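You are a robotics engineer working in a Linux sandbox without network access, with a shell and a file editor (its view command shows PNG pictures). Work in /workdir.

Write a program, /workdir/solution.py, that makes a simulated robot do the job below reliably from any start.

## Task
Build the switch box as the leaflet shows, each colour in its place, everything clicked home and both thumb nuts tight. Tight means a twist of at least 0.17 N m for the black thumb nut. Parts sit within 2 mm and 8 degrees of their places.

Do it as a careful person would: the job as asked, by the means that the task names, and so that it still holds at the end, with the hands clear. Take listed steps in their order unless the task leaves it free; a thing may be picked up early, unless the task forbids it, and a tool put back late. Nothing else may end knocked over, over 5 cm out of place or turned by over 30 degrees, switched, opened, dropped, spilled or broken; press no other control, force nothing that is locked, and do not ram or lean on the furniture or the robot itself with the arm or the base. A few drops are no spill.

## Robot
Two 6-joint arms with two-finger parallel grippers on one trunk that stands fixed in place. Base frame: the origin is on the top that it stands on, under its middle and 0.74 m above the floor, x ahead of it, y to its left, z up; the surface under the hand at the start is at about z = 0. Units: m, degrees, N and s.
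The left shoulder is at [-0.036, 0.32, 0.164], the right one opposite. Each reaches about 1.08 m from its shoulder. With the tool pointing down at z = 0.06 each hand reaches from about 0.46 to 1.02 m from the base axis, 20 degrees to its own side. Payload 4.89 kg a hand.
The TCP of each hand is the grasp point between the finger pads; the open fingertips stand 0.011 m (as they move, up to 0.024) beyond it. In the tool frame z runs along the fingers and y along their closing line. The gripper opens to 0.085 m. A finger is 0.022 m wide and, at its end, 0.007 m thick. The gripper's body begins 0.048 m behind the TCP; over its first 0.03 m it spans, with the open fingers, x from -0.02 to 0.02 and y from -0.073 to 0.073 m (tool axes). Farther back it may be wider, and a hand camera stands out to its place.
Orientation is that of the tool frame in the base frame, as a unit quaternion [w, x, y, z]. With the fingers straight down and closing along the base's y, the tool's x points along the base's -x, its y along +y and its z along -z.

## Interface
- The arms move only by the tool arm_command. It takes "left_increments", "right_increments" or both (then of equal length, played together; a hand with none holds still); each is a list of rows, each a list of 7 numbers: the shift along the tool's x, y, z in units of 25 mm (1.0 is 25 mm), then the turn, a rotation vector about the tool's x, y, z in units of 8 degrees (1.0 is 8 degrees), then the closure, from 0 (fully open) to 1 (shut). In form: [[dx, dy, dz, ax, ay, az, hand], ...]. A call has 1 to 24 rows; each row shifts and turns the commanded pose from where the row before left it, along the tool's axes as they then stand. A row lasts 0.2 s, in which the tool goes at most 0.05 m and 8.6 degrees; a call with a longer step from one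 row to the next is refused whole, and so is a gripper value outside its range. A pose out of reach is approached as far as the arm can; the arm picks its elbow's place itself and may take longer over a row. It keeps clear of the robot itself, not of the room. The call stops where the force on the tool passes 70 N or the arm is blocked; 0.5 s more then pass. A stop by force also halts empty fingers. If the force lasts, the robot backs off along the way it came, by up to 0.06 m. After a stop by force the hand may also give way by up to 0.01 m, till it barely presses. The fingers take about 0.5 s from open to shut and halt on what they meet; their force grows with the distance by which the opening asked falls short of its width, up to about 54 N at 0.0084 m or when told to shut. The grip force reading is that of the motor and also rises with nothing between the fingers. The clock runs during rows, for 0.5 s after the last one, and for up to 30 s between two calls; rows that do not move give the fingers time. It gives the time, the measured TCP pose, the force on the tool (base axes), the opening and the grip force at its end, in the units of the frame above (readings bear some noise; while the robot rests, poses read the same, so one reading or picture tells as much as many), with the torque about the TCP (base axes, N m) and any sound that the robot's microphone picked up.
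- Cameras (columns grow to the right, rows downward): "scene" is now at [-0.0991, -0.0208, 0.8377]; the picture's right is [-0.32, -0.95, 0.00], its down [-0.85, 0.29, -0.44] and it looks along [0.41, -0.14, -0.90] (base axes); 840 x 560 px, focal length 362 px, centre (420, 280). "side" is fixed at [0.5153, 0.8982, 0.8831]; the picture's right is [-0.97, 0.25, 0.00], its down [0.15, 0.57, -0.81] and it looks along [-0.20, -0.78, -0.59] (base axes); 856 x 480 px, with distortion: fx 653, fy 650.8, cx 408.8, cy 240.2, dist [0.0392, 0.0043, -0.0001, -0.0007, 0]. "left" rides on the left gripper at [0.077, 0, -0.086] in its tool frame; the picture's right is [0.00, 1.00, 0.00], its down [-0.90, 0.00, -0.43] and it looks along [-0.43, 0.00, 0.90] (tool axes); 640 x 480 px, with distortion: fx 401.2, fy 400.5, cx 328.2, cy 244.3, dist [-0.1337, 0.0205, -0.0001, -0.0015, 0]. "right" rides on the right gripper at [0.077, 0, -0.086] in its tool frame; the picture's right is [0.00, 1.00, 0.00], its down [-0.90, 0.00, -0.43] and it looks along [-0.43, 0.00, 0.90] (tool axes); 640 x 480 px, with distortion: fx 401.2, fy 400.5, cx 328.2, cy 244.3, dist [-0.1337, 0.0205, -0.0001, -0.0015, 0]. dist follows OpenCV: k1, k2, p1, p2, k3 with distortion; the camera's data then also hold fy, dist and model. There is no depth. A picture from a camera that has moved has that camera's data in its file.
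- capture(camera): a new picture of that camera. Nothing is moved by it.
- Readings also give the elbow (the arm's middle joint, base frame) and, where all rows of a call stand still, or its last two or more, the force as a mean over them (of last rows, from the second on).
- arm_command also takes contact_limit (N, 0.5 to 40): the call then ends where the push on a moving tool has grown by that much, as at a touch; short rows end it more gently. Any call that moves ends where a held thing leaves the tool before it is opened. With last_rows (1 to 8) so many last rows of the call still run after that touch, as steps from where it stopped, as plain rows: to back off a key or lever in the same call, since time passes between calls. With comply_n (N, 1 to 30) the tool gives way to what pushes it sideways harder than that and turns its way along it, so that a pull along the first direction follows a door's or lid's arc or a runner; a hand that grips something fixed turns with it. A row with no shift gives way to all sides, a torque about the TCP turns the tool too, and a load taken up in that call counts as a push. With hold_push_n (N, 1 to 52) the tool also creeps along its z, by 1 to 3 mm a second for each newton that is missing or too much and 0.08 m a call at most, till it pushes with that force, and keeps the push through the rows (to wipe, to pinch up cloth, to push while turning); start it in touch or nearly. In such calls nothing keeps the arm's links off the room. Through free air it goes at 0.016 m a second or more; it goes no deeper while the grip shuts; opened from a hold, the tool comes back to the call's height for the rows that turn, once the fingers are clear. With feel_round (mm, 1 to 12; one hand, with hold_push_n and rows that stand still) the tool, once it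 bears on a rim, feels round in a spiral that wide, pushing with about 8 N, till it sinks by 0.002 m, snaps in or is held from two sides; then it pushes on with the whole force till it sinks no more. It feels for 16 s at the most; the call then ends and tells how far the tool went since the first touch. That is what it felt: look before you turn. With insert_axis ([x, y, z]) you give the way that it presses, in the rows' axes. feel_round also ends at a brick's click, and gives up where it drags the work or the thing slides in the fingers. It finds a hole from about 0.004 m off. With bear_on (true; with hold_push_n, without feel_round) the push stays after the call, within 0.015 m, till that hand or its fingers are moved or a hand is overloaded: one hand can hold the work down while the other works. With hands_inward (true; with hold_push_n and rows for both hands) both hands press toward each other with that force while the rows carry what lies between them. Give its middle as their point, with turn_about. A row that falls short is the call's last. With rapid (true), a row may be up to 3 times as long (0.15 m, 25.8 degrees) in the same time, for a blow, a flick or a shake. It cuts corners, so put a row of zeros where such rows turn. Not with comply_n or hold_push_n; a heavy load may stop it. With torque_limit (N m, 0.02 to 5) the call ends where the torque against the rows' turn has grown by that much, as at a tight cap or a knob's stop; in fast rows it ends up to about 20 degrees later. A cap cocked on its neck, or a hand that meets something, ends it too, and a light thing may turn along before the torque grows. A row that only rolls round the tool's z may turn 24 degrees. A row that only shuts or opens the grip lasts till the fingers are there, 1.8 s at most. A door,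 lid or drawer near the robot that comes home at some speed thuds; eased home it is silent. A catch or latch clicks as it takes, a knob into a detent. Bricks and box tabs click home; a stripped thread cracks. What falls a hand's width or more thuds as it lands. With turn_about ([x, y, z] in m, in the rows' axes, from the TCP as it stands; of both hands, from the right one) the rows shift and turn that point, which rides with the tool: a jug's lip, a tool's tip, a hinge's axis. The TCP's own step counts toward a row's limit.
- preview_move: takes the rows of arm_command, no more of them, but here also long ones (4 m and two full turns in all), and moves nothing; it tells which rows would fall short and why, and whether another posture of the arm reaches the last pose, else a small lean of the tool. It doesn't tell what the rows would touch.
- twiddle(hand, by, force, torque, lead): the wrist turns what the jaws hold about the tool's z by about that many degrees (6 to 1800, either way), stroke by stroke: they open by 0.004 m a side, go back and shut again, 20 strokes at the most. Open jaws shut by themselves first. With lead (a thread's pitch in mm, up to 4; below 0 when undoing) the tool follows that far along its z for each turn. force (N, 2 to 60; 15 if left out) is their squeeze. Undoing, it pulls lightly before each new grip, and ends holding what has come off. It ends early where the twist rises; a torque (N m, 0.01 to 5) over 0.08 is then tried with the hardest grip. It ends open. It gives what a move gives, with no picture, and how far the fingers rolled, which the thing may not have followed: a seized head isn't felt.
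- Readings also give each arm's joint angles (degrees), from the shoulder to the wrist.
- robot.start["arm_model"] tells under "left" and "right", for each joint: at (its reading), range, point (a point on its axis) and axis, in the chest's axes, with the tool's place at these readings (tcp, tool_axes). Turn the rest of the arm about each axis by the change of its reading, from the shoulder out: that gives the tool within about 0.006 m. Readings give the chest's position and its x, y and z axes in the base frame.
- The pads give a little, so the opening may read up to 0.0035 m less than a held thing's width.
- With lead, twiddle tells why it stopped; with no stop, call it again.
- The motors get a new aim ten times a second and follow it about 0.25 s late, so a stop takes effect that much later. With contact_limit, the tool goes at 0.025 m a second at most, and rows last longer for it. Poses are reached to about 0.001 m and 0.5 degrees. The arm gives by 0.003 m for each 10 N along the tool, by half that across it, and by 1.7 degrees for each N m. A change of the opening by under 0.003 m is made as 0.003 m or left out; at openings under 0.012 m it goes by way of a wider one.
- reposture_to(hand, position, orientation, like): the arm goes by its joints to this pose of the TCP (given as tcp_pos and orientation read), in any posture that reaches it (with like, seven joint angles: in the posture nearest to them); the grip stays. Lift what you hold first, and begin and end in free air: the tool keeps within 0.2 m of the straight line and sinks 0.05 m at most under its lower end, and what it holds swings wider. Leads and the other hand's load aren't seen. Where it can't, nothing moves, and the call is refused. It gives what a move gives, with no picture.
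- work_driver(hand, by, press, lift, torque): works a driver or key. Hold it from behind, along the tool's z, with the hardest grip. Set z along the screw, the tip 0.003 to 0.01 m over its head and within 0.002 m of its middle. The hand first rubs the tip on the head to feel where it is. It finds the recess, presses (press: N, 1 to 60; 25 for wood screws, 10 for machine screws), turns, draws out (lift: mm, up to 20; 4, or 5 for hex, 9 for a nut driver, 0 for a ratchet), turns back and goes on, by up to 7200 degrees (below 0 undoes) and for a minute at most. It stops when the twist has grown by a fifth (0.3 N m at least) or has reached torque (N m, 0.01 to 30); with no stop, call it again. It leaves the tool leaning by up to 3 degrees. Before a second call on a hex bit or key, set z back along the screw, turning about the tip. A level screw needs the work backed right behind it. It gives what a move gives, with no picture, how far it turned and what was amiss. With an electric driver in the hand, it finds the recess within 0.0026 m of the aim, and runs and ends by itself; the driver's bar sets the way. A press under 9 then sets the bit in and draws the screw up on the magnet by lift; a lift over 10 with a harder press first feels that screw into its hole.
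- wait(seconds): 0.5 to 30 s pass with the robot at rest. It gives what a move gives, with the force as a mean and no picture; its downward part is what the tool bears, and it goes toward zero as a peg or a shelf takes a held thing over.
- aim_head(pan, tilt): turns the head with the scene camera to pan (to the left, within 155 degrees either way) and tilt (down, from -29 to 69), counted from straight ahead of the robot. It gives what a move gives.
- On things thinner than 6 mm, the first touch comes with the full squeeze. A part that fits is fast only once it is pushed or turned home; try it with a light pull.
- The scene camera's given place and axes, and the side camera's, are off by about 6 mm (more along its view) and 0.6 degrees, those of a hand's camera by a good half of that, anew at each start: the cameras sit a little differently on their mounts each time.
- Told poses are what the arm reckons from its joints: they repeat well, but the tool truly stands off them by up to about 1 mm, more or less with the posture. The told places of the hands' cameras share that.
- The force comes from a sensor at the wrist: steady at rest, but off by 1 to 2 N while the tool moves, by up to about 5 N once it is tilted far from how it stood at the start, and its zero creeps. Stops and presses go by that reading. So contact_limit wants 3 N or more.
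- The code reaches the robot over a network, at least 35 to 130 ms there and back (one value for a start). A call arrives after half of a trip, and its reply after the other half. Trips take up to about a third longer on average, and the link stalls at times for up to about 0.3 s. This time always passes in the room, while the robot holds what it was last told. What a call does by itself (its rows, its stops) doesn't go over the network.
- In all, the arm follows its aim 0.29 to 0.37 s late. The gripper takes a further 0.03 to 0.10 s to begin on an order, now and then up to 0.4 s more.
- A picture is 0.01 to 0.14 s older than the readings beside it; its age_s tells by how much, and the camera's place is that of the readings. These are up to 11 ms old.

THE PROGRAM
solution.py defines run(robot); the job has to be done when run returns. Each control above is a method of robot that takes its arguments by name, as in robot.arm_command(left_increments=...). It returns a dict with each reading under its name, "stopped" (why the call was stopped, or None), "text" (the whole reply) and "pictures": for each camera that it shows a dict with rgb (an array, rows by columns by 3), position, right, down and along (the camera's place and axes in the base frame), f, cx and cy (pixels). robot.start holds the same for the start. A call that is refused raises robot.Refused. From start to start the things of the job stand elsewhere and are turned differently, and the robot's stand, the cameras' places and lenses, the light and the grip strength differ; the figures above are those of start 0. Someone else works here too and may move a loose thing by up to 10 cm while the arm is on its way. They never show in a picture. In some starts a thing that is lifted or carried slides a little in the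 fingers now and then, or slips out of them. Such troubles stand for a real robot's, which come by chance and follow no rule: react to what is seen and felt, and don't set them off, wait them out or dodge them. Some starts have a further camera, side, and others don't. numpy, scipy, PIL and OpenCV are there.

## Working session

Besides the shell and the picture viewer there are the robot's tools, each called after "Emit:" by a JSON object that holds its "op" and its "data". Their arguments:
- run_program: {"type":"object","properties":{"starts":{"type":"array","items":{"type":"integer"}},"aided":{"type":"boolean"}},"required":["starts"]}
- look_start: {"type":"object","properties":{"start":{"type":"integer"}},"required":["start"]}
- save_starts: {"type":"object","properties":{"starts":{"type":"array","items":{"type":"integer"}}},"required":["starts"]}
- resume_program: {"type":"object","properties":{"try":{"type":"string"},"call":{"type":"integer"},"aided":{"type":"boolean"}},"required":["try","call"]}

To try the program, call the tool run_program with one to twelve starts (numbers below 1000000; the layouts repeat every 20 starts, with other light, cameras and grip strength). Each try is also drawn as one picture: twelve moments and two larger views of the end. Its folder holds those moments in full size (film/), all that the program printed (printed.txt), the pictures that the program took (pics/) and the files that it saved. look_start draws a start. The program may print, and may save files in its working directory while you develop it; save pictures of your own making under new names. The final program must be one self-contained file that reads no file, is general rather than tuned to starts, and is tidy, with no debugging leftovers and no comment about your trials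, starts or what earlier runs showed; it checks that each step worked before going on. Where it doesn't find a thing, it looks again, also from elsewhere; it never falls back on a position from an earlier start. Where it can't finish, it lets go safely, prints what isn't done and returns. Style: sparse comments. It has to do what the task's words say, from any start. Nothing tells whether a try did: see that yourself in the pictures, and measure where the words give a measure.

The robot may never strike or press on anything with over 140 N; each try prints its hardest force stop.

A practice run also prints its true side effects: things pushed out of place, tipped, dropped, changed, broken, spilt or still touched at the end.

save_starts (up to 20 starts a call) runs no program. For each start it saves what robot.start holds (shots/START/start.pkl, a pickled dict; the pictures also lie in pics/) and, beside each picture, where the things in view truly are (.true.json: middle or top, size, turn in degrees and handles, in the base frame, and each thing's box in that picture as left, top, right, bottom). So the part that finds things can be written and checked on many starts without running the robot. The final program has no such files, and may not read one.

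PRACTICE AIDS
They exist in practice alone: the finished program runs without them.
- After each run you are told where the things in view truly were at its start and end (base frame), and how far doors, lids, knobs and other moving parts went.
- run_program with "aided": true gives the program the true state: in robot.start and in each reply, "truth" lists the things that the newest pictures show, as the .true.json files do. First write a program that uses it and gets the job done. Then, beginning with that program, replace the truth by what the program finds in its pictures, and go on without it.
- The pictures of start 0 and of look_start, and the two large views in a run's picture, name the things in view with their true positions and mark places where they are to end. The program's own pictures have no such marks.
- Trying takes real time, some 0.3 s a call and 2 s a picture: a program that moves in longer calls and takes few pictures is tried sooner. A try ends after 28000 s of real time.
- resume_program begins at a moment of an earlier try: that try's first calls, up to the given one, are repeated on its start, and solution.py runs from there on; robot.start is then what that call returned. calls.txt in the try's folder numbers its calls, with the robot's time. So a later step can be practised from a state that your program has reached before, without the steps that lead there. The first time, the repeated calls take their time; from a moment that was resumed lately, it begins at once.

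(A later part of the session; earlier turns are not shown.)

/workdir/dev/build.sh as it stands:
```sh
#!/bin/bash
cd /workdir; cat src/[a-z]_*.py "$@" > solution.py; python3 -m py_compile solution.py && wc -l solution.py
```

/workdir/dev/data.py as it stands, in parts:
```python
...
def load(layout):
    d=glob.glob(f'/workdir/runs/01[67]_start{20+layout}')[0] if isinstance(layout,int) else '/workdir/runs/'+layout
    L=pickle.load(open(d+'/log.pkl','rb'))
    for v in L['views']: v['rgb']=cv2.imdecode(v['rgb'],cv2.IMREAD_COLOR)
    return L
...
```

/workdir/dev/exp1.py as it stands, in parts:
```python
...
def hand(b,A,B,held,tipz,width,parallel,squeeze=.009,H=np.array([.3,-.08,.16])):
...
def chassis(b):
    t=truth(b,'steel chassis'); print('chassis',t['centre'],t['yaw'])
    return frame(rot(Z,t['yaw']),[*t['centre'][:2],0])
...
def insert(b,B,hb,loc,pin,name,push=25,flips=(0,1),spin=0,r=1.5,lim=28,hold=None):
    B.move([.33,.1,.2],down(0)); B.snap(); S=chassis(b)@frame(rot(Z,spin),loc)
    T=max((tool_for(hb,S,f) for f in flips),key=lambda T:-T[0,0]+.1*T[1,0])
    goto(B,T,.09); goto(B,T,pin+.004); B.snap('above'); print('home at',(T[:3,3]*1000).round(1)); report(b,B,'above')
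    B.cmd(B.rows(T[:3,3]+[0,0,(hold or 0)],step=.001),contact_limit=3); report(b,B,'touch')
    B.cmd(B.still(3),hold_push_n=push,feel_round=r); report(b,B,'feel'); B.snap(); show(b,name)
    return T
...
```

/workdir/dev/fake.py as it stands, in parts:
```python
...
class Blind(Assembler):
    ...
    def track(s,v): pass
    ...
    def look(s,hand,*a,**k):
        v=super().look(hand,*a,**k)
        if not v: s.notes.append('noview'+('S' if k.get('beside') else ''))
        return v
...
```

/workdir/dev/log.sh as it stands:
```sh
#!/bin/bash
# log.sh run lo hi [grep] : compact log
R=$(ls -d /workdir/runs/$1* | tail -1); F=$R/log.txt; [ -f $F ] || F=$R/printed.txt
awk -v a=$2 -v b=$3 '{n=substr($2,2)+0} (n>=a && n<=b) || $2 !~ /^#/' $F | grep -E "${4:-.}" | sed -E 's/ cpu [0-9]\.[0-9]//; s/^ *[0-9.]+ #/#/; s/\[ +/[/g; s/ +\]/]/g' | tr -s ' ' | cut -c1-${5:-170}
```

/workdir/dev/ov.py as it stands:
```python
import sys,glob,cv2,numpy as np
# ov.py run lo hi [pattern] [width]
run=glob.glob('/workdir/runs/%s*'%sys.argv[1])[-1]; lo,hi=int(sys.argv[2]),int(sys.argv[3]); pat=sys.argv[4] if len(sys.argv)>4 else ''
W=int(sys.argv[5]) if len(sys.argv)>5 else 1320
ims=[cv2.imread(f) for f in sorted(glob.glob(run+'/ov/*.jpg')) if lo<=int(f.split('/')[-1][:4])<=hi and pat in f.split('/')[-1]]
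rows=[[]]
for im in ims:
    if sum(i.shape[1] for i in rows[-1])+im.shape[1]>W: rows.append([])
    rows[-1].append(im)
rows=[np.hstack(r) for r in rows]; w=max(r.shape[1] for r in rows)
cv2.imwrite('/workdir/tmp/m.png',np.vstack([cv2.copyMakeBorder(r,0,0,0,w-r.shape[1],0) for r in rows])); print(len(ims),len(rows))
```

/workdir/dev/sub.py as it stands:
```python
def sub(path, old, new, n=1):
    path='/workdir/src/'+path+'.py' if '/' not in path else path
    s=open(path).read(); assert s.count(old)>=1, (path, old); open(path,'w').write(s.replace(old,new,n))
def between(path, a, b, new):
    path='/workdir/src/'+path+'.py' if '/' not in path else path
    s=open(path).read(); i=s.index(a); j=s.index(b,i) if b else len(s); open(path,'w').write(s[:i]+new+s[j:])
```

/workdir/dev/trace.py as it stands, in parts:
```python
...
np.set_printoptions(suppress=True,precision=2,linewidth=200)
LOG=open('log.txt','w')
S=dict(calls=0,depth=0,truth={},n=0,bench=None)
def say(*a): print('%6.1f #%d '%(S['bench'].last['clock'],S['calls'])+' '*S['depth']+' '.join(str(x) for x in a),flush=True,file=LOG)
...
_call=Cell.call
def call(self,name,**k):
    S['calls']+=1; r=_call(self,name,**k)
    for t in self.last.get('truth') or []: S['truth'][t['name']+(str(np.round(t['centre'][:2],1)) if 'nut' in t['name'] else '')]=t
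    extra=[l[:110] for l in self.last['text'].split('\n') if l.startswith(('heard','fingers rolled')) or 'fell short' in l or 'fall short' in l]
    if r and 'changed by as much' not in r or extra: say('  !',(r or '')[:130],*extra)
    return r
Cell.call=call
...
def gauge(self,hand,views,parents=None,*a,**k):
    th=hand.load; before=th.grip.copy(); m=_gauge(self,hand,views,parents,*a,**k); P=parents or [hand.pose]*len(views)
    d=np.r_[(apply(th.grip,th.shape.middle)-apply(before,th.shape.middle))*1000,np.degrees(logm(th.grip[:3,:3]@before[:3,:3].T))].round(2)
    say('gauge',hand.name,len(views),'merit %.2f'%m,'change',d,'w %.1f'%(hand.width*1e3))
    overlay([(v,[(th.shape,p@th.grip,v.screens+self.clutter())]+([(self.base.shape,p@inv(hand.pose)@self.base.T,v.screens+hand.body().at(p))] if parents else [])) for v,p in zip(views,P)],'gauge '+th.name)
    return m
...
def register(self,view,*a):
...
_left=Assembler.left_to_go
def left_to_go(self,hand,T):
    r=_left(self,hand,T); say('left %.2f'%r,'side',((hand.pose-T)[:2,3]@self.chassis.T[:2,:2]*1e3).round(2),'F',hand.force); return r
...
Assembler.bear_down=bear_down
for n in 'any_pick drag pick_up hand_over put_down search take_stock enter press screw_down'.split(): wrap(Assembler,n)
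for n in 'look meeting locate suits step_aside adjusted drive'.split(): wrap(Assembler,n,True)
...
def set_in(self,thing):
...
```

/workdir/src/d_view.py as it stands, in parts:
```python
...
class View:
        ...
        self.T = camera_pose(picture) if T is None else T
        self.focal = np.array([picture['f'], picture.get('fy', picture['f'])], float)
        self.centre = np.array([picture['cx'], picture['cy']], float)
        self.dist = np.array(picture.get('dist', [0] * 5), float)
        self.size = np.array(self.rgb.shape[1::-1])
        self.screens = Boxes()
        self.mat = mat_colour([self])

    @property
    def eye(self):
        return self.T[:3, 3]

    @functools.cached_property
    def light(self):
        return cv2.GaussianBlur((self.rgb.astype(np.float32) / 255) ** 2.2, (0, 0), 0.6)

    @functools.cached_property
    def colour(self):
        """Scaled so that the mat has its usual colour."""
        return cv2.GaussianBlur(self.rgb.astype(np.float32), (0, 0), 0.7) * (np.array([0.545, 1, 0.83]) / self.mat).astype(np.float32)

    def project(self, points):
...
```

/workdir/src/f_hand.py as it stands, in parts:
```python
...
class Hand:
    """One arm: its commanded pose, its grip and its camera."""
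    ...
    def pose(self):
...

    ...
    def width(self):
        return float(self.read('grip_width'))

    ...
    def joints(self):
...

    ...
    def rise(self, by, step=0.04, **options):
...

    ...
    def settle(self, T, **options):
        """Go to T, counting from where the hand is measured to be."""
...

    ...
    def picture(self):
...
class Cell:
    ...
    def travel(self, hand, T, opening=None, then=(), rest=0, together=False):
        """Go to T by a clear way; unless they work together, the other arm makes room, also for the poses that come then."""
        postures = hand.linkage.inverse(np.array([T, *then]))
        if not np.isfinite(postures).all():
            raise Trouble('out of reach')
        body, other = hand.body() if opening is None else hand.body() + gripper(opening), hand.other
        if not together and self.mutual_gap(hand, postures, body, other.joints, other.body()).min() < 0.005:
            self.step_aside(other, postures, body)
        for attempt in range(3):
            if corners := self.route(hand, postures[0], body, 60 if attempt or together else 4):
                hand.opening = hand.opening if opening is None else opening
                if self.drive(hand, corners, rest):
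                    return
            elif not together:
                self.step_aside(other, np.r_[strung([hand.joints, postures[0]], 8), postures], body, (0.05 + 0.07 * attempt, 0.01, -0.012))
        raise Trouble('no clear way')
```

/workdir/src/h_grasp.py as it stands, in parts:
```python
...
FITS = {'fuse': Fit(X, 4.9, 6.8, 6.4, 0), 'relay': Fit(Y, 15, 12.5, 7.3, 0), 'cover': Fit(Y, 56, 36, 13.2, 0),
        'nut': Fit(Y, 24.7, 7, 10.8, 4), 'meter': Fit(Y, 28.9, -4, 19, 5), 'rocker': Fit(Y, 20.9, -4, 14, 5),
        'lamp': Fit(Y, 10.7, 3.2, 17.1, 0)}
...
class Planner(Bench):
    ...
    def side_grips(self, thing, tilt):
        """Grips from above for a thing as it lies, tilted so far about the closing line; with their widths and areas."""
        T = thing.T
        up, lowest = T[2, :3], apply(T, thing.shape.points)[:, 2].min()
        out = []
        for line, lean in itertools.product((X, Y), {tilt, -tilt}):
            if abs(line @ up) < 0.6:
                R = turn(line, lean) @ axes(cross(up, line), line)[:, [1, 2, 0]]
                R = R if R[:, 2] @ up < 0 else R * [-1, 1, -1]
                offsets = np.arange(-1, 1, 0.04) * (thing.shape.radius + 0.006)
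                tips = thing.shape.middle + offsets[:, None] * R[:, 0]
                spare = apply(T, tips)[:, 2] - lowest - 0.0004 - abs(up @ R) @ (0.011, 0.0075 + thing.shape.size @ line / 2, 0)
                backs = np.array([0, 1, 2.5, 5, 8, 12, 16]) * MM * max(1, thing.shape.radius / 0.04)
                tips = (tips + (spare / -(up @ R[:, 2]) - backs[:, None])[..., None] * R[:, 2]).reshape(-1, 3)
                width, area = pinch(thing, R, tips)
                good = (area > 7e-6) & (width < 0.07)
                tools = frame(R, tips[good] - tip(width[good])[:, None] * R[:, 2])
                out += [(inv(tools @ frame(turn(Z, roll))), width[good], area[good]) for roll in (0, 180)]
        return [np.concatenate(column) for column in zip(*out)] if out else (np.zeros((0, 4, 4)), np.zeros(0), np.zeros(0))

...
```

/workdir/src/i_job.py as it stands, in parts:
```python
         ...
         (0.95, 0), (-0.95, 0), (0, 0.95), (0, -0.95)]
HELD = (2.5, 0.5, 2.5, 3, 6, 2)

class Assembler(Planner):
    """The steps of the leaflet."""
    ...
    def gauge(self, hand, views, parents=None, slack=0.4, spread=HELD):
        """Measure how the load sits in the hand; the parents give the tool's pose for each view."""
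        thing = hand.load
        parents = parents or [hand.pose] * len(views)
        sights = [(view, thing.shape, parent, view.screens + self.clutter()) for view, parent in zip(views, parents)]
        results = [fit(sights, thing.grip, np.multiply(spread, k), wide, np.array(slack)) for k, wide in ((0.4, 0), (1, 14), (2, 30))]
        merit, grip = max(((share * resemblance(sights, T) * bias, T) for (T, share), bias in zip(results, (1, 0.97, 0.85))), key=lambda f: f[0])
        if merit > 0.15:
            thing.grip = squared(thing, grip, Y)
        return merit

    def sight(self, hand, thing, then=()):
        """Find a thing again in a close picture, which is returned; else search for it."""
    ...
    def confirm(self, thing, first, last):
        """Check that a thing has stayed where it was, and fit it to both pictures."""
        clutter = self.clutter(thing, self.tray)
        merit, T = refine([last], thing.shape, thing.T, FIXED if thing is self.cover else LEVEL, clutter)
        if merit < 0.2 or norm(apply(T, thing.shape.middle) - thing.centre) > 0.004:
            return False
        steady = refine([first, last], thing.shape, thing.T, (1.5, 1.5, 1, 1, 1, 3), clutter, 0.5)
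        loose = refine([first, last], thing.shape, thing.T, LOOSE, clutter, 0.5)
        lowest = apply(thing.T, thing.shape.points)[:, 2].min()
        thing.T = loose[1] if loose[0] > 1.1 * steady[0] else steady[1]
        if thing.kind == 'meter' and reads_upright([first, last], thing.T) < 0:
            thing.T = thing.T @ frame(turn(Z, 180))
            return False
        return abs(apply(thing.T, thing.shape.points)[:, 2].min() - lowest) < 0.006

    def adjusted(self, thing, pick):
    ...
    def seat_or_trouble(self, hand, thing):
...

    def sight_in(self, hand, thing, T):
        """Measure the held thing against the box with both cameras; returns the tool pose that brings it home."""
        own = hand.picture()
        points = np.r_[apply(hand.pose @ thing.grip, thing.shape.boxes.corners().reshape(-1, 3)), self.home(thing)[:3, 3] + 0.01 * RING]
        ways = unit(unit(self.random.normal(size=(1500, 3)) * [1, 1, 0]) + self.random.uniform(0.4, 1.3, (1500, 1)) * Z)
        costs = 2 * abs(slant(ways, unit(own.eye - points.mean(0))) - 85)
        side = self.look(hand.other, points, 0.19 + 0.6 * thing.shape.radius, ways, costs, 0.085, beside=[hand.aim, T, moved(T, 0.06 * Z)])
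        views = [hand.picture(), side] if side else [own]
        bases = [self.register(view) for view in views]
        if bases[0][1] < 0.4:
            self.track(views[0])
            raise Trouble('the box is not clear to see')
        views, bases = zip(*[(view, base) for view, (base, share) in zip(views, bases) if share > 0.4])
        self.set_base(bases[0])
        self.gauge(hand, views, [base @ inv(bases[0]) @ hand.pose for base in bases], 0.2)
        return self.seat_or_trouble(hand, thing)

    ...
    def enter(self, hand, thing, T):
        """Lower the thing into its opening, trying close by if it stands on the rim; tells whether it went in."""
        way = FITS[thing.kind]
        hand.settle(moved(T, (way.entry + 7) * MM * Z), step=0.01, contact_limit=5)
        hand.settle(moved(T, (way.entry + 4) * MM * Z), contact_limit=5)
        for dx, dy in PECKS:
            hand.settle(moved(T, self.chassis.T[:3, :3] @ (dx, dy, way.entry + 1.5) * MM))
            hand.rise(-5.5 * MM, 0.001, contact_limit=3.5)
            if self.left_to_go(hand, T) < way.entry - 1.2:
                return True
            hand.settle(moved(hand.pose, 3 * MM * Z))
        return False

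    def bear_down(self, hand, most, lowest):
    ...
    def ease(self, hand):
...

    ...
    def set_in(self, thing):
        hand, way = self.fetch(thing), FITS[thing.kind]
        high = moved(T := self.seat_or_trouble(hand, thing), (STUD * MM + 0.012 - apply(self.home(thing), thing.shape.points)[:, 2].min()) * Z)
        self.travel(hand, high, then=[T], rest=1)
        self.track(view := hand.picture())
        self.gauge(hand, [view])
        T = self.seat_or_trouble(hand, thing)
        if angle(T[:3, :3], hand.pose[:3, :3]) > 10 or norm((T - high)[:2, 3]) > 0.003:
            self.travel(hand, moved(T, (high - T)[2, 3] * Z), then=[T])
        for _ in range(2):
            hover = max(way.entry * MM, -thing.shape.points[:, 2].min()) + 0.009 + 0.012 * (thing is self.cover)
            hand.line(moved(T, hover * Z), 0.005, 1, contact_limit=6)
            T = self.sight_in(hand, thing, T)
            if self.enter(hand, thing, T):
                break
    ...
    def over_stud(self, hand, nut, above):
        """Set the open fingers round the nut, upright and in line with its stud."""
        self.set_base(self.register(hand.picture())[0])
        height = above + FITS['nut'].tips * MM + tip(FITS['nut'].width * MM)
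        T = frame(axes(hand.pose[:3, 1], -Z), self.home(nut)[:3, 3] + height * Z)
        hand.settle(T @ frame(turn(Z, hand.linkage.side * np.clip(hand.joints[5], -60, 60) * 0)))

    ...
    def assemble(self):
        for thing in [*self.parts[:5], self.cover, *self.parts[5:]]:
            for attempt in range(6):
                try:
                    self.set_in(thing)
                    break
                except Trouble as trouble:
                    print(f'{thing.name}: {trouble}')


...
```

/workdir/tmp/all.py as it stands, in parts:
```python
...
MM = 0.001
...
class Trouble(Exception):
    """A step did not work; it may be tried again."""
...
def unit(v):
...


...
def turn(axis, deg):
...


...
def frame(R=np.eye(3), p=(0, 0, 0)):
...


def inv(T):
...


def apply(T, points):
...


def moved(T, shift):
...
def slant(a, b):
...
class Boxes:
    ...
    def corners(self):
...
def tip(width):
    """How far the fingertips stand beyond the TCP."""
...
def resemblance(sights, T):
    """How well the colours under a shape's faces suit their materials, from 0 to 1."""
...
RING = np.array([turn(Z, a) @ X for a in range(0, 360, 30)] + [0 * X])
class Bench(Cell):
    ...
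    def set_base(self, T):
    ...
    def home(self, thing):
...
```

```bash
cd /workdir; cat > /tmp/e.py <<'E'
import sys; sys.path.insert(0,'dev')
from sub import *
sub('i_job',"HELD = (2.5, 0.5, 2.5, 3, 6, 2)","HELD = (2.5, 0.5, 2.5, 2.5, 6, 2)")
sub('i_job',"share * resemblance(sights, T) * bias","share * resemblance(sights, T) ** 0.5 * bias")
between('i_job','    def sight_in(','    def left_to_go','''    def side_view(self, hand, thing, T, eye):
        """The other hand's picture of the held thing over its seat, across the line of sight from the eye."""
        points = np.r_[apply(hand.pose @ thing.grip, thing.shape.boxes.corners().reshape(-1, 3)), self.home(thing)[:3, 3] + 0.01 * RING]
        ways = unit(unit(self.random.normal(size=(2500, 3)) * [1, 1, 0]) + self.random.uniform(0.3, 1.2, (2500, 1)) * Z)
        costs = 2 * abs(slant(ways, unit(eye - points.mean(0))) - 85) + 120 * ways[:, 2]
        return self.look(hand.other, points, 0.19 + 0.7 * thing.shape.radius, ways, costs, 0.085, beside=[hand.aim, T, moved(T, 0.06 * Z)])

    def first_view(self, hand, thing, T):
        """A picture of the held thing and the box; the cover blocks its own hand's sight."""
        return (thing is self.cover and self.side_view(hand, thing, T, hand.eye)) or hand.picture()

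    def sight_in(self, hand, thing, T):
        """Measure the held thing against the box from two sides; returns the tool pose that brings it home."""
        first = self.first_view(hand, thing, T) if thing is self.cover else None
        second = self.side_view(hand, thing, T, first.eye if first else hand.eye)
        views = [view for view in (first or hand.picture(), second) if view]
        bases = [self.register(view) for view in views]
        if bases[0][1] < 0.4:
            self.track(views[0])
            raise Trouble('the box is not clear to see')
        views, bases = zip(*[(view, base) for view, (base, share) in zip(views, bases) if share > 0.4])
        self.set_base(bases[0])
        spread = HELD if views[0].hand is hand else (3, 3, 3, 1, 2, 1)
        self.gauge(hand, views, [base @ inv(bases[0]) @ hand.pose for base in bases], 0.2, spread)
        return self.seat_or_trouble(hand, thing)

''')
sub('i_job','''        self.track(view := hand.picture())
        self.gauge(hand, [view])
''','''        self.track(view := self.first_view(hand, thing, T))
        self.gauge(hand, [view if view.hand is hand else hand.picture()])
''')
sub('f_hand','''    @property
    def other(self):''','''    @property
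    def eye(self):
        return (self.pose @ self.mount)[:3, 3]

    @property
    def other(self):''')
sub('h_grasp','''                good = (area > 7e-6) & (width < 0.07)
                tools = frame(R, tips[good] - tip(width[good])[:, None] * R[:, 2])
''','''                depth = tips @ R[:, 2] - (thing.shape.points @ R[:, 2]).min()
                good = (area > 7e-6) & (width < 0.07) & (depth < 0.036)
                tools = frame(R, tips[good] - tip(width[good])[:, None] * R[:, 2])
''')
sub('i_job','''            for attempt in range(6):
                try:
                    self.set_in(thing)
                    break
                except Trouble as trouble:
                    print(f'{thing.name}: {trouble}')
''','''            for attempt in range(3):
                try:
                    self.set_in(thing)
                    break
                except Trouble as trouble:
                    print(f'{thing.name}: {trouble}')
            else:
                return
''')
E
python3 /tmp/e.py; cat > dev/x_map.py <<'E'
def enter(self,hand,thing,T):
    way=FITS[thing.kind]
    hand.settle(moved(T,(way.entry+7)*MM*Z),step=0.01,contact_limit=5)
    hand.settle(moved(T,(way.entry+4)*MM*Z),contact_limit=5)
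    def peck(dx,dy):
        hand.settle(moved(T,self.chassis.T[:3,:3]@(dx,dy,way.entry+2)*MM))
        hand.rise(-6*MM,0.0007,contact_limit=3)
        say('peck',dx,dy); self.left_to_go(hand,T)
    for dx,dy in [(2.5,0),(-2.5,0),(1.5,0),(-1.5,0),(0,3),(0,-3),(0,2),(0,-2),(1,0),(-1,0),(0,1.3),(0,-1.3),(.5,0),(-.5,0),(0,0)]:
        peck(dx,dy)
        if (dx,dy) in [(2.5,0),(0,0)]:
            hand.other.picture()
            for k in range(5 if dx else 9): hand.rise(-0.0012); self.left_to_go(hand,T); 
            hand.other.picture(); self.ease(hand)
        if (dx,dy)!=(0,0): hand.settle(moved(hand.pose,3*MM*Z))
    self.call('capture',camera='scene'); say([t['centre'] for t in self.last['truth'] if thing.name.split()[0] in t['name'] and thing.kind in t['name']])
    raise SystemExit
Assembler.enter=enter
E
dev/build.sh dev/trace.py dev/x_map.py
```

```text
1983 solution.py
```

Emit:
{"op": "run_program", "data": {"starts": [22,23], "aided": true}}

```text
start 22: the program ran to its end; ended at 167 s after 130 calls; force stops 0; side effects: sb fuse blue is still touched; picture: runs/020_start22/film.png
truly, at the start (base frame, m): steel chassis middle [0.305, 0.14, 0.036], turned -90.0 degrees; grey cover middle [0.302, 0.463, 0.028], turned 115.0 degrees; brown blade fuse middle [0.373, 0.008, 0.002], turned -37.0 degrees; red blade fuse middle [0.362, 0.131, 0.002], turned 25.0 degrees; blue blade fuse middle [0.37, -0.292, 0.002], turned 60.0 degrees; yellow blade fuse middle [0.136, -0.111, 0.002], turned -131.0 degrees; plug-in relay middle [0.437, -0.028, 0.008], turned -103.0 degrees; black thumb nut middle [0.178, 0.052, 0.008], turned 33.0 degrees; black thumb nut middle [0.222, -0.11, 0.008], turned 36.0 degrees; panel voltmeter middle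 [0.309, -0.043, 0.024], turned -171.0 degrees; red rocker switch middle [0.133, -0.185, 0.007], turned -87.0 degrees; green rocker switch middle [0.409, 0.175, 0.007], turned 24.0 degrees; yellow rocker switch middle [0.068, 0.061, 0.007], turned -97.0 degrees; blue rocker switch middle [0.434, 0.236, 0.007], turned -104.0 degrees; red pilot lamp middle [0.456, 0.182, 0.006], turned -1.0 degrees; green pilot lamp middle [0.18, 0.149, 0.006], turned 92.0 degrees
truly, at the end (base frame, m): steel chassis middle [0.305, 0.14, 0.036], turned -90.0 degrees; grey cover middle [0.302, 0.463, 0.028], turned 115.0 degrees; brown blade fuse middle [0.373, 0.008, 0.002], turned -37.0 degrees; red blade fuse middle [0.362, 0.131, 0.002], turned 25.0 degrees; blue blade fuse middle [0.305, 0.15, 0.02], turned -90.0 degrees; yellow blade fuse middle [0.136, -0.111, 0.002], turned -131.0 degrees; plug-in relay middle [0.437, -0.028, 0.008], turned -103.0 degrees; black thumb nut middle [0.178, 0.052, 0.008], turned 33.0 degrees; black thumb nut middle [0.222, -0.11, 0.008], turned 36.0 degrees; panel voltmeter middle [0.309, -0.043, 0.024], turned -171.0 degrees; red rocker switch middle [0.133, -0.185, 0.007], turned -87.0 degrees; green rocker switch middle [0.409, 0.175, 0.007], turned 24.0 degrees; yellow rocker switch middle [0.068, 0.061, 0.007], turned -97.0 degrees; blue rocker switch middle [0.434, 0.236, 0.007], turned -104.0 degrees; red pilot lamp middle [0.456, 0.182, 0.006], turned -1.0 degrees; green pilot lamp middle [0.18, 0.149, 0.006], turned 92.0 degrees

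start 23: the program ran to its end; ended at 176 s after 131 calls; force stops 0; side effects: sb fuse blue is still touched; picture: runs/020_start23/film.png
truly, at the start (base frame, m): steel chassis middle [0.375, 0.188, 0.036], turned 83.0 degrees; grey cover middle [0.251, 0.445, 0.028], turned 93.0 degrees; brown blade fuse middle [0.181, -0.249, 0.002], turned 23.0 degrees; red blade fuse middle [0.274, 0.041, 0.002], turned 13.0 degrees; blue blade fuse middle [0.35, 0.027, 0.002], turned 65.0 degrees; yellow blade fuse middle [0.202, -0.21, 0.002], turned 98.0 degrees; plug-in relay middle [0.089, -0.148, 0.008], turned -99.0 degrees; black thumb nut middle [0.422, -0.133, 0.008], turned -99.0 degrees; black thumb nut middle [0.455, -0.027, 0.008], turned 9.0 degrees; panel voltmeter middle [0.18, -0.057, 0.011], turned 110.0 degrees; red rocker switch middle [0.481, -0.102, 0.007], turned 121.0 degrees; green rocker switch middle [0.453, -0.228, 0.007], turned 106.0 degrees; yellow rocker switch middle [0.25, 0.092, 0.007], turned -158.0 degrees; blue rocker switch middle [0.237, 0.001, 0.007], turned 174.0 degrees; red pilot lamp middle [0.508, 0.013, 0.006], turned -19.0 degrees; green pilot lamp middle [0.454, 0.106, 0.006], turned 168.0 degrees
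truly, at the end (base frame, m): steel chassis middle [0.375, 0.188, 0.036], turned 83.0 degrees; grey cover middle [0.251, 0.445, 0.028], turned 93.0 degrees; brown blade fuse middle [0.181, -0.249, 0.002], turned 23.0 degrees; red blade fuse middle [0.274, 0.041, 0.002], turned 13.0 degrees; blue blade fuse middle [0.374, 0.178, 0.021], turned 83.0 degrees; yellow blade fuse middle [0.202, -0.21, 0.002], turned 98.0 degrees; plug-in relay middle [0.089, -0.148, 0.008], turned -99.0 degrees; black thumb nut middle [0.422, -0.133, 0.008], turned -99.0 degrees; black thumb nut middle [0.455, -0.027, 0.008], turned 9.0 degrees; panel voltmeter middle [0.18, -0.057, 0.011], turned 110.0 degrees; red rocker switch middle [0.481, -0.102, 0.007], turned 121.0 degrees; green rocker switch middle [0.453, -0.228, 0.007], turned 106.0 degrees; yellow rocker switch middle [0.25, 0.092, 0.007], turned -158.0 degrees; blue rocker switch middle [0.237, 0.001, 0.007], turned 174.0 degrees; red pilot lamp middle [0.508, 0.013, 0.006], turned -19.0 degrees; green pilot lamp middle [0.454, 0.106, 0.006], turned 168.0 degrees
```

```bash
cd /workdir; for s in 22 23; do dev/log.sh 020_start$s 40 140 "gauge|regis|peck|left [0-9]|\[\[" | sed -E 's/^#[0-9]+ //; s/ side / /; s/^left //; s/F \[[-0-9. ]* ([-0-9.]+)\]/F\1/' | paste -sd'|'; done; python3 dev/ov.py 020_start22 45 70 gauge; cp tmp/m.png tmp/m1.png;  python3 dev/ov.py 020_start23 45 70 gauge; python3 -c "
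import cv2,numpy as np
a,b=cv2.imread('tmp/m1.png'),cv2.imread('tmp/m.png'); w=max(a.shape[1],b.shape[1])
cv2.imwrite('tmp/m.png',np.vstack([cv2.copyMakeBorder(r,0,0,0,w-r.shape[1],0) for r in (a,b)]))"
```

```text
gauge right 1 merit 0.58 change [0.02 -0. -0.09 0.06 -0.6 0.08] w 18.4|gauge right 2 merit 0.55 change [-0.13 0.01 0.18 0.2 -0.15 0.07] w 18.4|gauge left 1 merit 0.31 change [-0.1 0.11 -1.12 -0.35 -0.41 0.22] w 5.3|register 0.75 [0.06 0.43 0.47 -0.19 -0.03 0.02]|gauge left 1 merit 0.32 change [0.02 0. 0. -0.01 0.52 0.01] w 4.8|register 0.82 [-0.07 -0.22 -0.11 -0.11 -0.14 0.14]|gauge left 1 merit 0.18 change [-0.02 0. 0.02 -0.01 0.27 0.01] w 4.8|peck 2.5 0|7.26 [2.2 -0.24] F0.8|7.26 [2.2 -0.24] F3.6|7.26 [2.2 -0.24] F6.7|7.26 [2.2 -0.14] F9.7|7.26 [2.3 -0.14] F15.5|7.26 [2.4 -0.14] F18.5|peck -2.5 0|7.46 [-2.7 0.17] F0.4|peck 1.5 0|7.36 [0.6 0.36] F0.7|peck -1.5 0|7.16 [-1.8 -0.03] F1.|peck 0 3|7.46 [0.11 3.46] F1.|peck 0 -3|6.96 [0.19 -3.34] F0.7|peck 0 2|7.06 [0.1 2.46] F0.4|peck 0 -2|7.06 [-0. -1.14] F0.2|peck 1 0|7.36 [1.2 -0.14] F0.|peck -1 0|6.86 [-0.7 -0.33] F0.2|peck 0 1.3|7.96 [0.5 1.76] F0.4|peck 0 -1.3|6.76 [-0.1 -1.04] F0.7|peck 0.5 0|6.76 [0.3 -0.04] F0.8|peck -0.5 0|7.96 [0.3 0.36] F0.|peck 0 0|6.96 [-0.2 0.46] F1.1|6.96 [-0.2 0.46] F3.6|6.66 [-0.2 0.56] F5.5|5.86 [-0.1 0.86] F7.7|5.76 [0. 0.76] F9.|5.56 [0. 0.76] F11.2|5.26 [0.1 0.76] F14.9|4.96 [0.2 0.76] F17.8|4.16 [0.1 0.56] F18.5|3.66 [0.3 0.66] F22.5|[[0.305, 0.15, 0.02]]
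gauge right 1 merit 0.52 change [0.07 -0.02 -0.11 0.06 -0.95 -0.13] w 18.5|gauge right 2 merit 0.52 change [0.08 0.03 -0.02 0.09 -0.69 0.2] w 18.5|gauge left 1 merit 0.36 change [0.84 0.21 -0.96 -0.67 0.52 0.46] w 5.3|register 0.80 [0.18 -0.84 0.78 -0.25 -0.08 0.09]|gauge left 1 merit 0.31 change [0.06 -0.01 -0.09 -0.01 0.6 -0.03] w 5.3|register 0.82 [-0.14 0.11 0.03 -0.06 0.07 0.02]|register 0.72 [-0.61 0.85 -0.16 0.28 0.15 0.04]|gauge left 2 merit 0.29 change [-0.63 -0. 0.75 -0.01 -0.39 -0.1] w 5.3|peck 2.5 0|6.64 [2.95 0.39] F0.5|6.64 [2.97 0.3] F3.|6.54 [2.97 0.3] F6.4|6.54 [2.98 0.2] F8.9|6.54 [2.98 0.2] F14.7|6.54 [2.99 0.1] F17.4|peck -2.5 0|6.54 [-2.94 -0.05] F1.1|peck 1.5 0|6.44 [0.62 0.5] F0.1|peck -1.5 0|6.54 [-1.52 -0.88] F0.9|peck 0 3|6.54 [-0.31 3.1] F0.5|peck 0 -3|6.44 [0.32 -2.66] F0.8|peck 0 2|6.44 [0.02 2.04] F1.|peck 0 -2|6.44 [0.14 -2.08] F0.6|peck 1 0|6.34 [0.47 -0.73] F0.8|peck -1 0|6.44 [-0.89 0.51] F1.4|peck 0 1.3|6.64 [0.92 1.35] F0.5|peck 0 -1.3|6.34 [-0.45 -2.16] F1.2|peck 0.5 0|6.54 [0.82 -0.28] F0.3|peck -0.5 0|6.54 [0.18 0.04] F-0.2|peck 0 0|6.24 [0.1 0.64] F-0.5|6.24 [0.11 0.54] F2.8|5.94 [0.01 0.52] F4.6|5.44 [0.24 0.35] F6.8|5.04 [0.25 0.25] F10.4|4.94 [0.26 0.15] F11.3|4.64 [0.3 -0.14] F13.6|4.14 [-0.01 -0.08] F16.6|3.74 [0. -0.18] F19.4|3.24 [-0.01 -0.08] F21.9|[[0.374, 0.178, 0.021]]
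5 2
5 2
```

View /workdir/tmp/m.png

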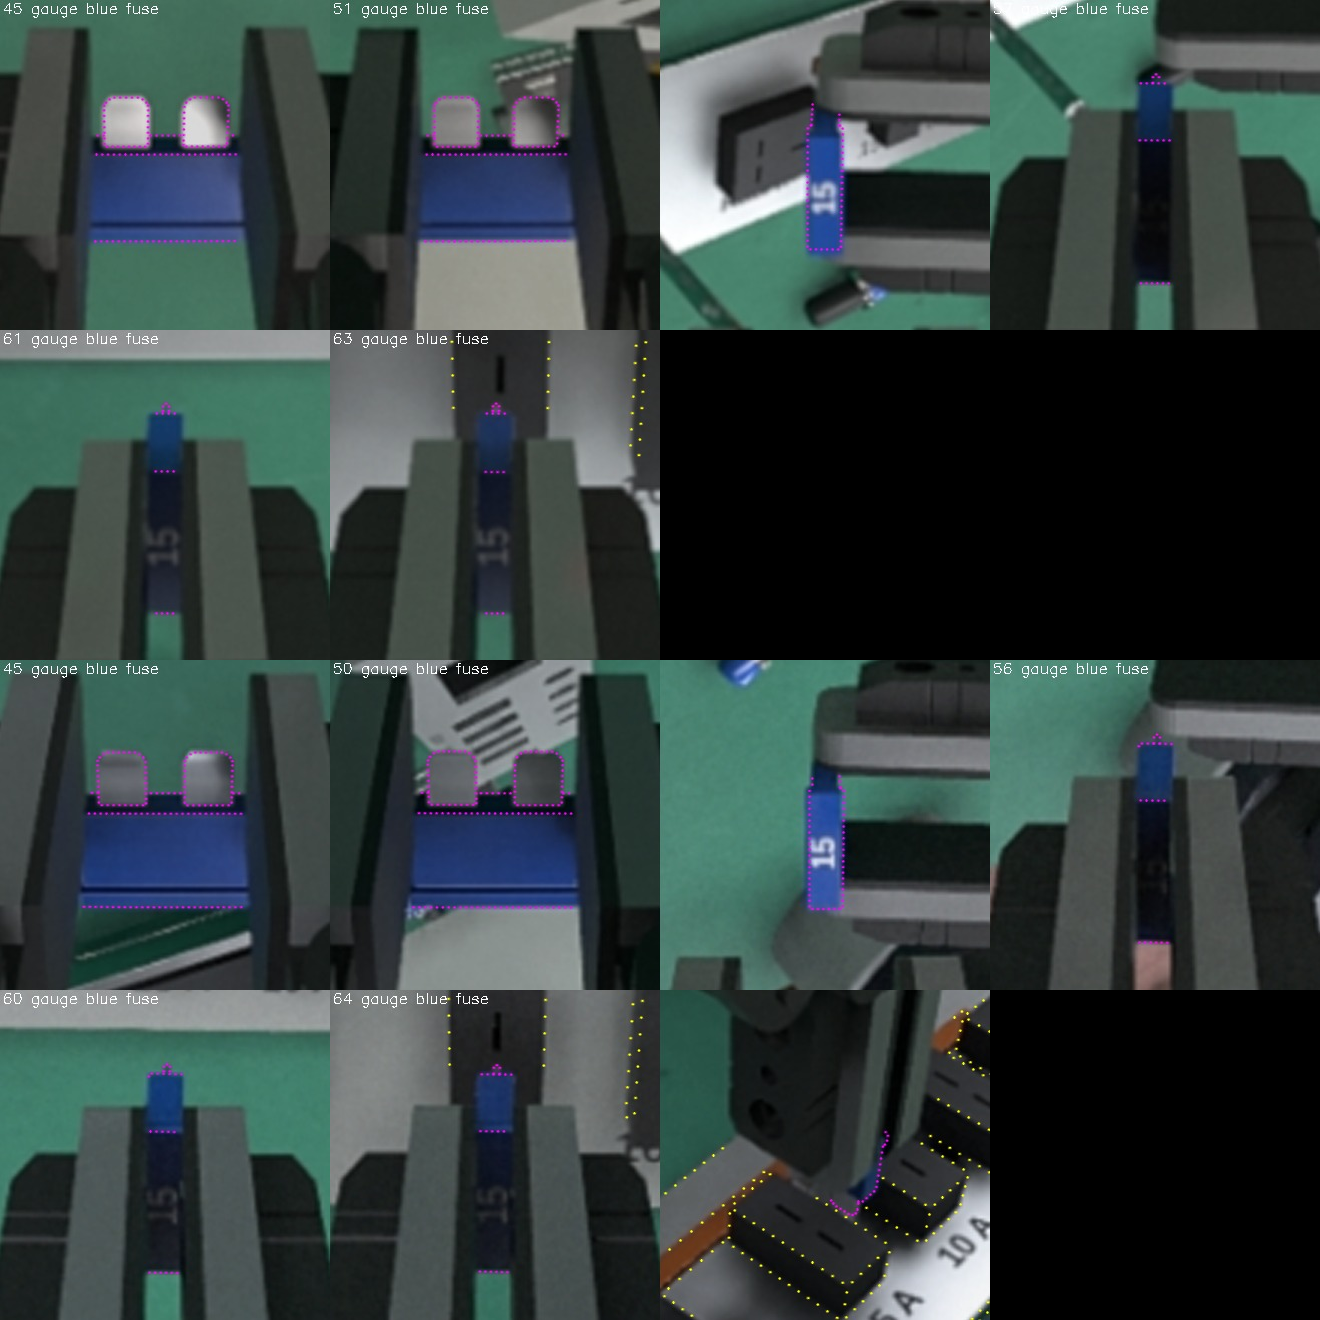

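```bash
cd /workdir; cat > /tmp/e.py <<'E'
import sys; sys.path.insert(0,'dev')
from sub import *
sub('i_job','''            if self.left_to_go(hand, T) < way.entry - 1.2:
                return True
            hand.settle(moved(hand.pose, 3 * MM * Z))
        return False
''','''            if self.left_to_go(hand, T) < way.entry - 2.2 or thing.kind in ('fuse', 'relay') and self.yields(hand):
                return True
            self.ease(hand)
            hand.rise(0.003)
        return False

    def yields(self, hand):
        """Whether the held thing sinks under a moderate push, as it does into spring contacts but not on a rim."""
        hand.rise(-0.002, 0.002)
        height = hand.pose[2, 3]
        hand.rise(-0.004, 0.002)
        return height - hand.pose[2, 3] > 0.0005
''')
sub('i_job','''        return abs(apply(thing.T, thing.shape.points)[:, 2].min() - lowest) < 0.006
''','''        low, ray = apply(thing.T, thing.shape.points)[:, 2].min(), last.eye - thing.centre
        thing.T = moved(thing.T, max(-low, 0) * ray / ray[2])
        return abs(low - lowest) < 0.006
''')
sub('i_job',"        hand.settle(T @ frame(turn(Z, hand.linkage.side * np.clip(hand.joints[5], -60, 60) * 0)))","        hand.settle(T)")
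sub('dev/trace.py',"for n in 'any_pick drag","for n in 'yields any_pick drag")
sub('dev/trace.py','''    S['calls']+=1; r=_call(self,name,**k)
''','''    S['calls']+=1; r=_call(self,name,**k)
    if name=='capture': S['shot']=S.get('shot',0)+1
    if name=='arm_command':
        h=self.hands['right_increments' in k]; pickle.dump((S['calls'],h.name,k,r,h.pose,h.joints,h.force,h.width),MOVES); MOVES.flush()
''')
sub('dev/trace.py',"LOG=open(","MOVES=open('moves.pkl','wb'); LOG=open(")
E
python3 /tmp/e.py; cat >> dev/trace.py <<'E'
_picture=Hand.picture
def picture(self):
    v=_picture(self); b=self.cell
    pickle.dump(dict(call=S['calls'],hand=self.name,png=cv2.imencode('.png',v.rgb)[1],view={k:(x.__dict__ if k=='screens' else x) for k,x in v.__dict__.items() if k not in('rgb','hand')},
        things=[(t.T,t.grip,t.placed) for t in b.things],hands=[(h.pose,h.width,h.joints,h.mount,h.load and h.load.name) for h in b.hands]),SHOTS); SHOTS.flush()
    return v
SHOTS=open('shots.pkl','wb'); Hand.picture=picture
E
dev/build.sh dev/trace.py
```

```text
1985 solution.py
```

Emit:
{"op": "run_program", "data": {"starts": [22,24,27], "aided": true}}

```text
start 22: the program ran to its end; ended at 1616 s after 992 calls; force stops 0; side effects: none; picture: runs/021_start22/film.png
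truly, at the start (base frame, m): steel chassis middle [0.305, 0.14, 0.036], turned -90.0 degrees; grey cover middle [0.302, 0.463, 0.028], turned 115.0 degrees; brown blade fuse middle [0.373, 0.008, 0.002], turned -37.0 degrees; red blade fuse middle [0.362, 0.131, 0.002], turned 25.0 degrees; blue blade fuse middle [0.37, -0.292, 0.002], turned 60.0 degrees; yellow blade fuse middle [0.136, -0.111, 0.002], turned -131.0 degrees; plug-in relay middle [0.437, -0.028, 0.008], turned -103.0 degrees; black thumb nut middle [0.178, 0.052, 0.008], turned 33.0 degrees; black thumb nut middle [0.222, -0.11, 0.008], turned 36.0 degrees; panel voltmeter middle [0.309, -0.043, 0.024], turned -171.0 degrees; red rocker switch middle [0.133, -0.185, 0.007], turned -87.0 degrees; green rocker switch middle [0.409, 0.175, 0.007], turned 24.0 degrees; yellow rocker switch middle [0.068, 0.061, 0.007], turned -97.0 degrees; blue rocker switch middle [0.434, 0.236, 0.007], turned -104.0 degrees; red pilot lamp middle [0.456, 0.182, 0.006], turned -1.0 degrees; green pilot lamp middle [0.18, 0.149, 0.006], turned 92.0 degrees
truly, at the end (base frame, m): steel chassis middle [0.301, 0.139, 0.036], turned -90.0 degrees; grey cover middle [0.301, 0.139, 0.033], turned -90.0 degrees; brown blade fuse middle [0.302, 0.077, 0.017], turned -90.0 degrees; red blade fuse middle [0.302, 0.125, 0.017], turned -90.0 degrees; yellow blade fuse middle [0.301, 0.101, 0.017], turned -90.0 degrees; plug-in relay middle [0.301, 0.191, 0.023], turned -90.0 degrees; black thumb nut middle [0.301, 0.042, 0.069], turned 110.0 degrees; black thumb nut middle [0.301, 0.236, 0.069], turned 158.0 degrees; panel voltmeter middle [0.301, 0.191, 0.055], turned -90.0 degrees; red rocker switch middle [0.292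, 0.143, 0.055], turned -90.0 degrees; green rocker switch middle [0.292, 0.119, 0.055], turned -89.0 degrees; yellow rocker switch middle [0.292, 0.095, 0.055], turned -90.0 degrees; blue rocker switch middle [0.292, 0.071, 0.055], turned -90.0 degrees; red pilot lamp middle [0.318, 0.143, 0.058], turned 175.0 degrees; green pilot lamp middle [0.318, 0.119, 0.058], turned 103.0 degrees; yellow pilot lamp middle [0.318, 0.095, 0.058], turned -88.0 degrees
cover: it is not home

start 24: the program ran to its end; ended at 208 s after 148 calls; force stops 0; side effects: sb fuse red is still touched; picture: runs/021_start24/film.png
truly, at the start (base frame, m): steel chassis middle [0.238, 0.132, 0.036], turned -170.0 degrees; grey cover middle [0.27, 0.323, 0.028], turned 177.0 degrees; brown blade fuse middle [0.391, -0.036, 0.002], turned -33.0 degrees; red blade fuse middle [0.471, -0.043, 0.002], turned 40.0 degrees; blue blade fuse middle [0.258, 0.024, 0.002], turned 57.0 degrees; yellow blade fuse middle [0.335, -0.022, 0.002], turned -123.0 degrees; plug-in relay middle [0.465, -0.116, 0.008], turned -33.0 degrees; black thumb nut middle [0.433, -0.295, 0.008], turned 9.0 degrees; black thumb nut middle [0.425, -0.353, 0.008], turned 83.0 degrees; panel voltmeter middle [0.203, -0.226, 0.011], turned 113.0 degrees; red rocker switch middle [0.418, 0.146, 0.007], turned -10.0 degrees; green rocker switch middle [0.273, -0.079, 0.007], turned -141.0 degrees; yellow rocker switch middle [0.373, -0.421, 0.007], turned 70.0 degrees; blue rocker switch middle [0.155, -0.051, 0.007], turned 103.0 degrees; red pilot lamp middle [0.463, 0.016, 0.006], turned 37.0 degrees; green pilot lamp middle [0.288, -0.036, 0.006], turned -171.0 degrees
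truly, at the end (base frame, m): steel chassis middle [0.359, -0.108, 0.307], turned 161.0 degrees; grey cover middle [0.27, 0.323, 0.028], turned 177.0 degrees; brown blade fuse middle [0.391, -0.036, 0.002], turned -33.0 degrees; red blade fuse middle [0.342, -0.102, 0.295], turned 161.0 degrees; blue blade fuse middle [0.365, -0.11, 0.287], turned 161.0 degrees; yellow blade fuse middle [0.335, -0.022, 0.002], turned -123.0 degrees; plug-in relay middle [0.465, -0.116, 0.008], turned -33.0 degrees; black thumb nut middle [0.433, -0.295, 0.008], turned 9.0 degrees; black thumb nut middle [0.425, -0.353, 0.008], turned 83.0 degrees; panel voltmeter middle [0.203, -0.226, 0.011], turned 113.0 degrees; red rocker switch middle [0.418, 0.146, 0.007], turned -10.0 degrees; green rocker switch middle [0.273, -0.079, 0.007], turned -141.0 degrees; yellow rocker switch middle [0.373, -0.421, 0.007], turned 70.0 degrees; blue rocker switch middle [0.155, -0.051, 0.007], turned 103.0 degrees; red pilot lamp middle [0.463, 0.016, 0.006], turned 37.0 degrees; green pilot lamp middle [0.288, -0.036, 0.006], turned -171.0 degrees
red fuse: it is not home
red fuse: the box is not where it was
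red fuse: the box is not where it was

start 27: the program ran to its end; ended at 414 s after 291 calls; force stops 0; side effects: none; picture: runs/021_start27/film.png
truly, at the start (base frame, m): steel chassis middle [0.252, 0.184, 0.036], turned -169.0 degrees; grey cover middle [0.364, 0.415, 0.028], turned -14.0 degrees; brown blade fuse middle [0.455, -0.005, 0.002], turned -48.0 degrees; red blade fuse middle [0.236, -0.247, 0.002], turned -17.0 degrees; blue blade fuse middle [0.525, -0.199, 0.002], turned -77.0 degrees; yellow blade fuse middle [0.443, 0.128, 0.002], turned -101.0 degrees; plug-in relay middle [0.361, 0.089, 0.008], turned -20.0 degrees; black thumb nut middle [0.436, -0.159, 0.008], turned -99.0 degrees; black thumb nut middle [0.458, 0.071, 0.008], turned 47.0 degrees; panel voltmeter middle [0.381, -0.29, 0.011], turned -162.0 degrees; red rocker switch middle [0.172, -0.012, 0.007], turned 34.0 degrees; green rocker switch middle [0.448, -0.054, 0.007], turned -81.0 degrees; yellow rocker switch middle [0.303, 0.046, 0.007], turned 87.0 degrees; blue rocker switch middle [0.245, -0.013, 0.007], turned -19.0 degrees; red pilot lamp middle [0.253, -0.294, 0.006], turned 114.0 degrees; green pilot lamp middle [0.2, 0.056, 0.006], turned 140.0 degrees
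truly, at the end (base frame, m): steel chassis middle [0.141, 0.143, 0.036], turned 29.0 degrees; grey cover middle [0.364, 0.415, 0.028], turned -14.0 degrees; brown blade fuse middle [0.195, 0.174, 0.021], turned -151.0 degrees; red blade fuse middle [0.153, 0.15, 0.017], turned 29.0 degrees; blue blade fuse middle [0.132, 0.138, 0.017], turned 29.0 degrees; yellow blade fuse middle [0.174, 0.162, 0.017], turned 29.0 degrees; plug-in relay middle [0.361, 0.089, 0.008], turned -20.0 degrees; black thumb nut middle [0.436, -0.159, 0.008], turned -99.0 degrees; black thumb nut middle [0.458, 0.071, 0.008], turned 47.0 degrees; panel voltmeter middle [0.381, -0.29, 0.011], turned -162.0 degrees; red rocker switch middle [0.172, -0.012, 0.007], turned 34.0 degrees; green rocker switch middle [0.448, -0.054, 0.007], turned -81.0 degrees; yellow rocker switch middle [0.303, 0.046, 0.007], turned 87.0 degrees; blue rocker switch middle [0.245, -0.013, 0.007], turned -19.0 degrees; red pilot lamp middle [0.253, -0.294, 0.006], turned 114.0 degrees; green pilot lamp middle [0.201, 0.057, 0.006], turned 75.0 degrees
brown fuse: it is not home
brown fuse: the box is not where it was
brown fuse: it is not home
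```

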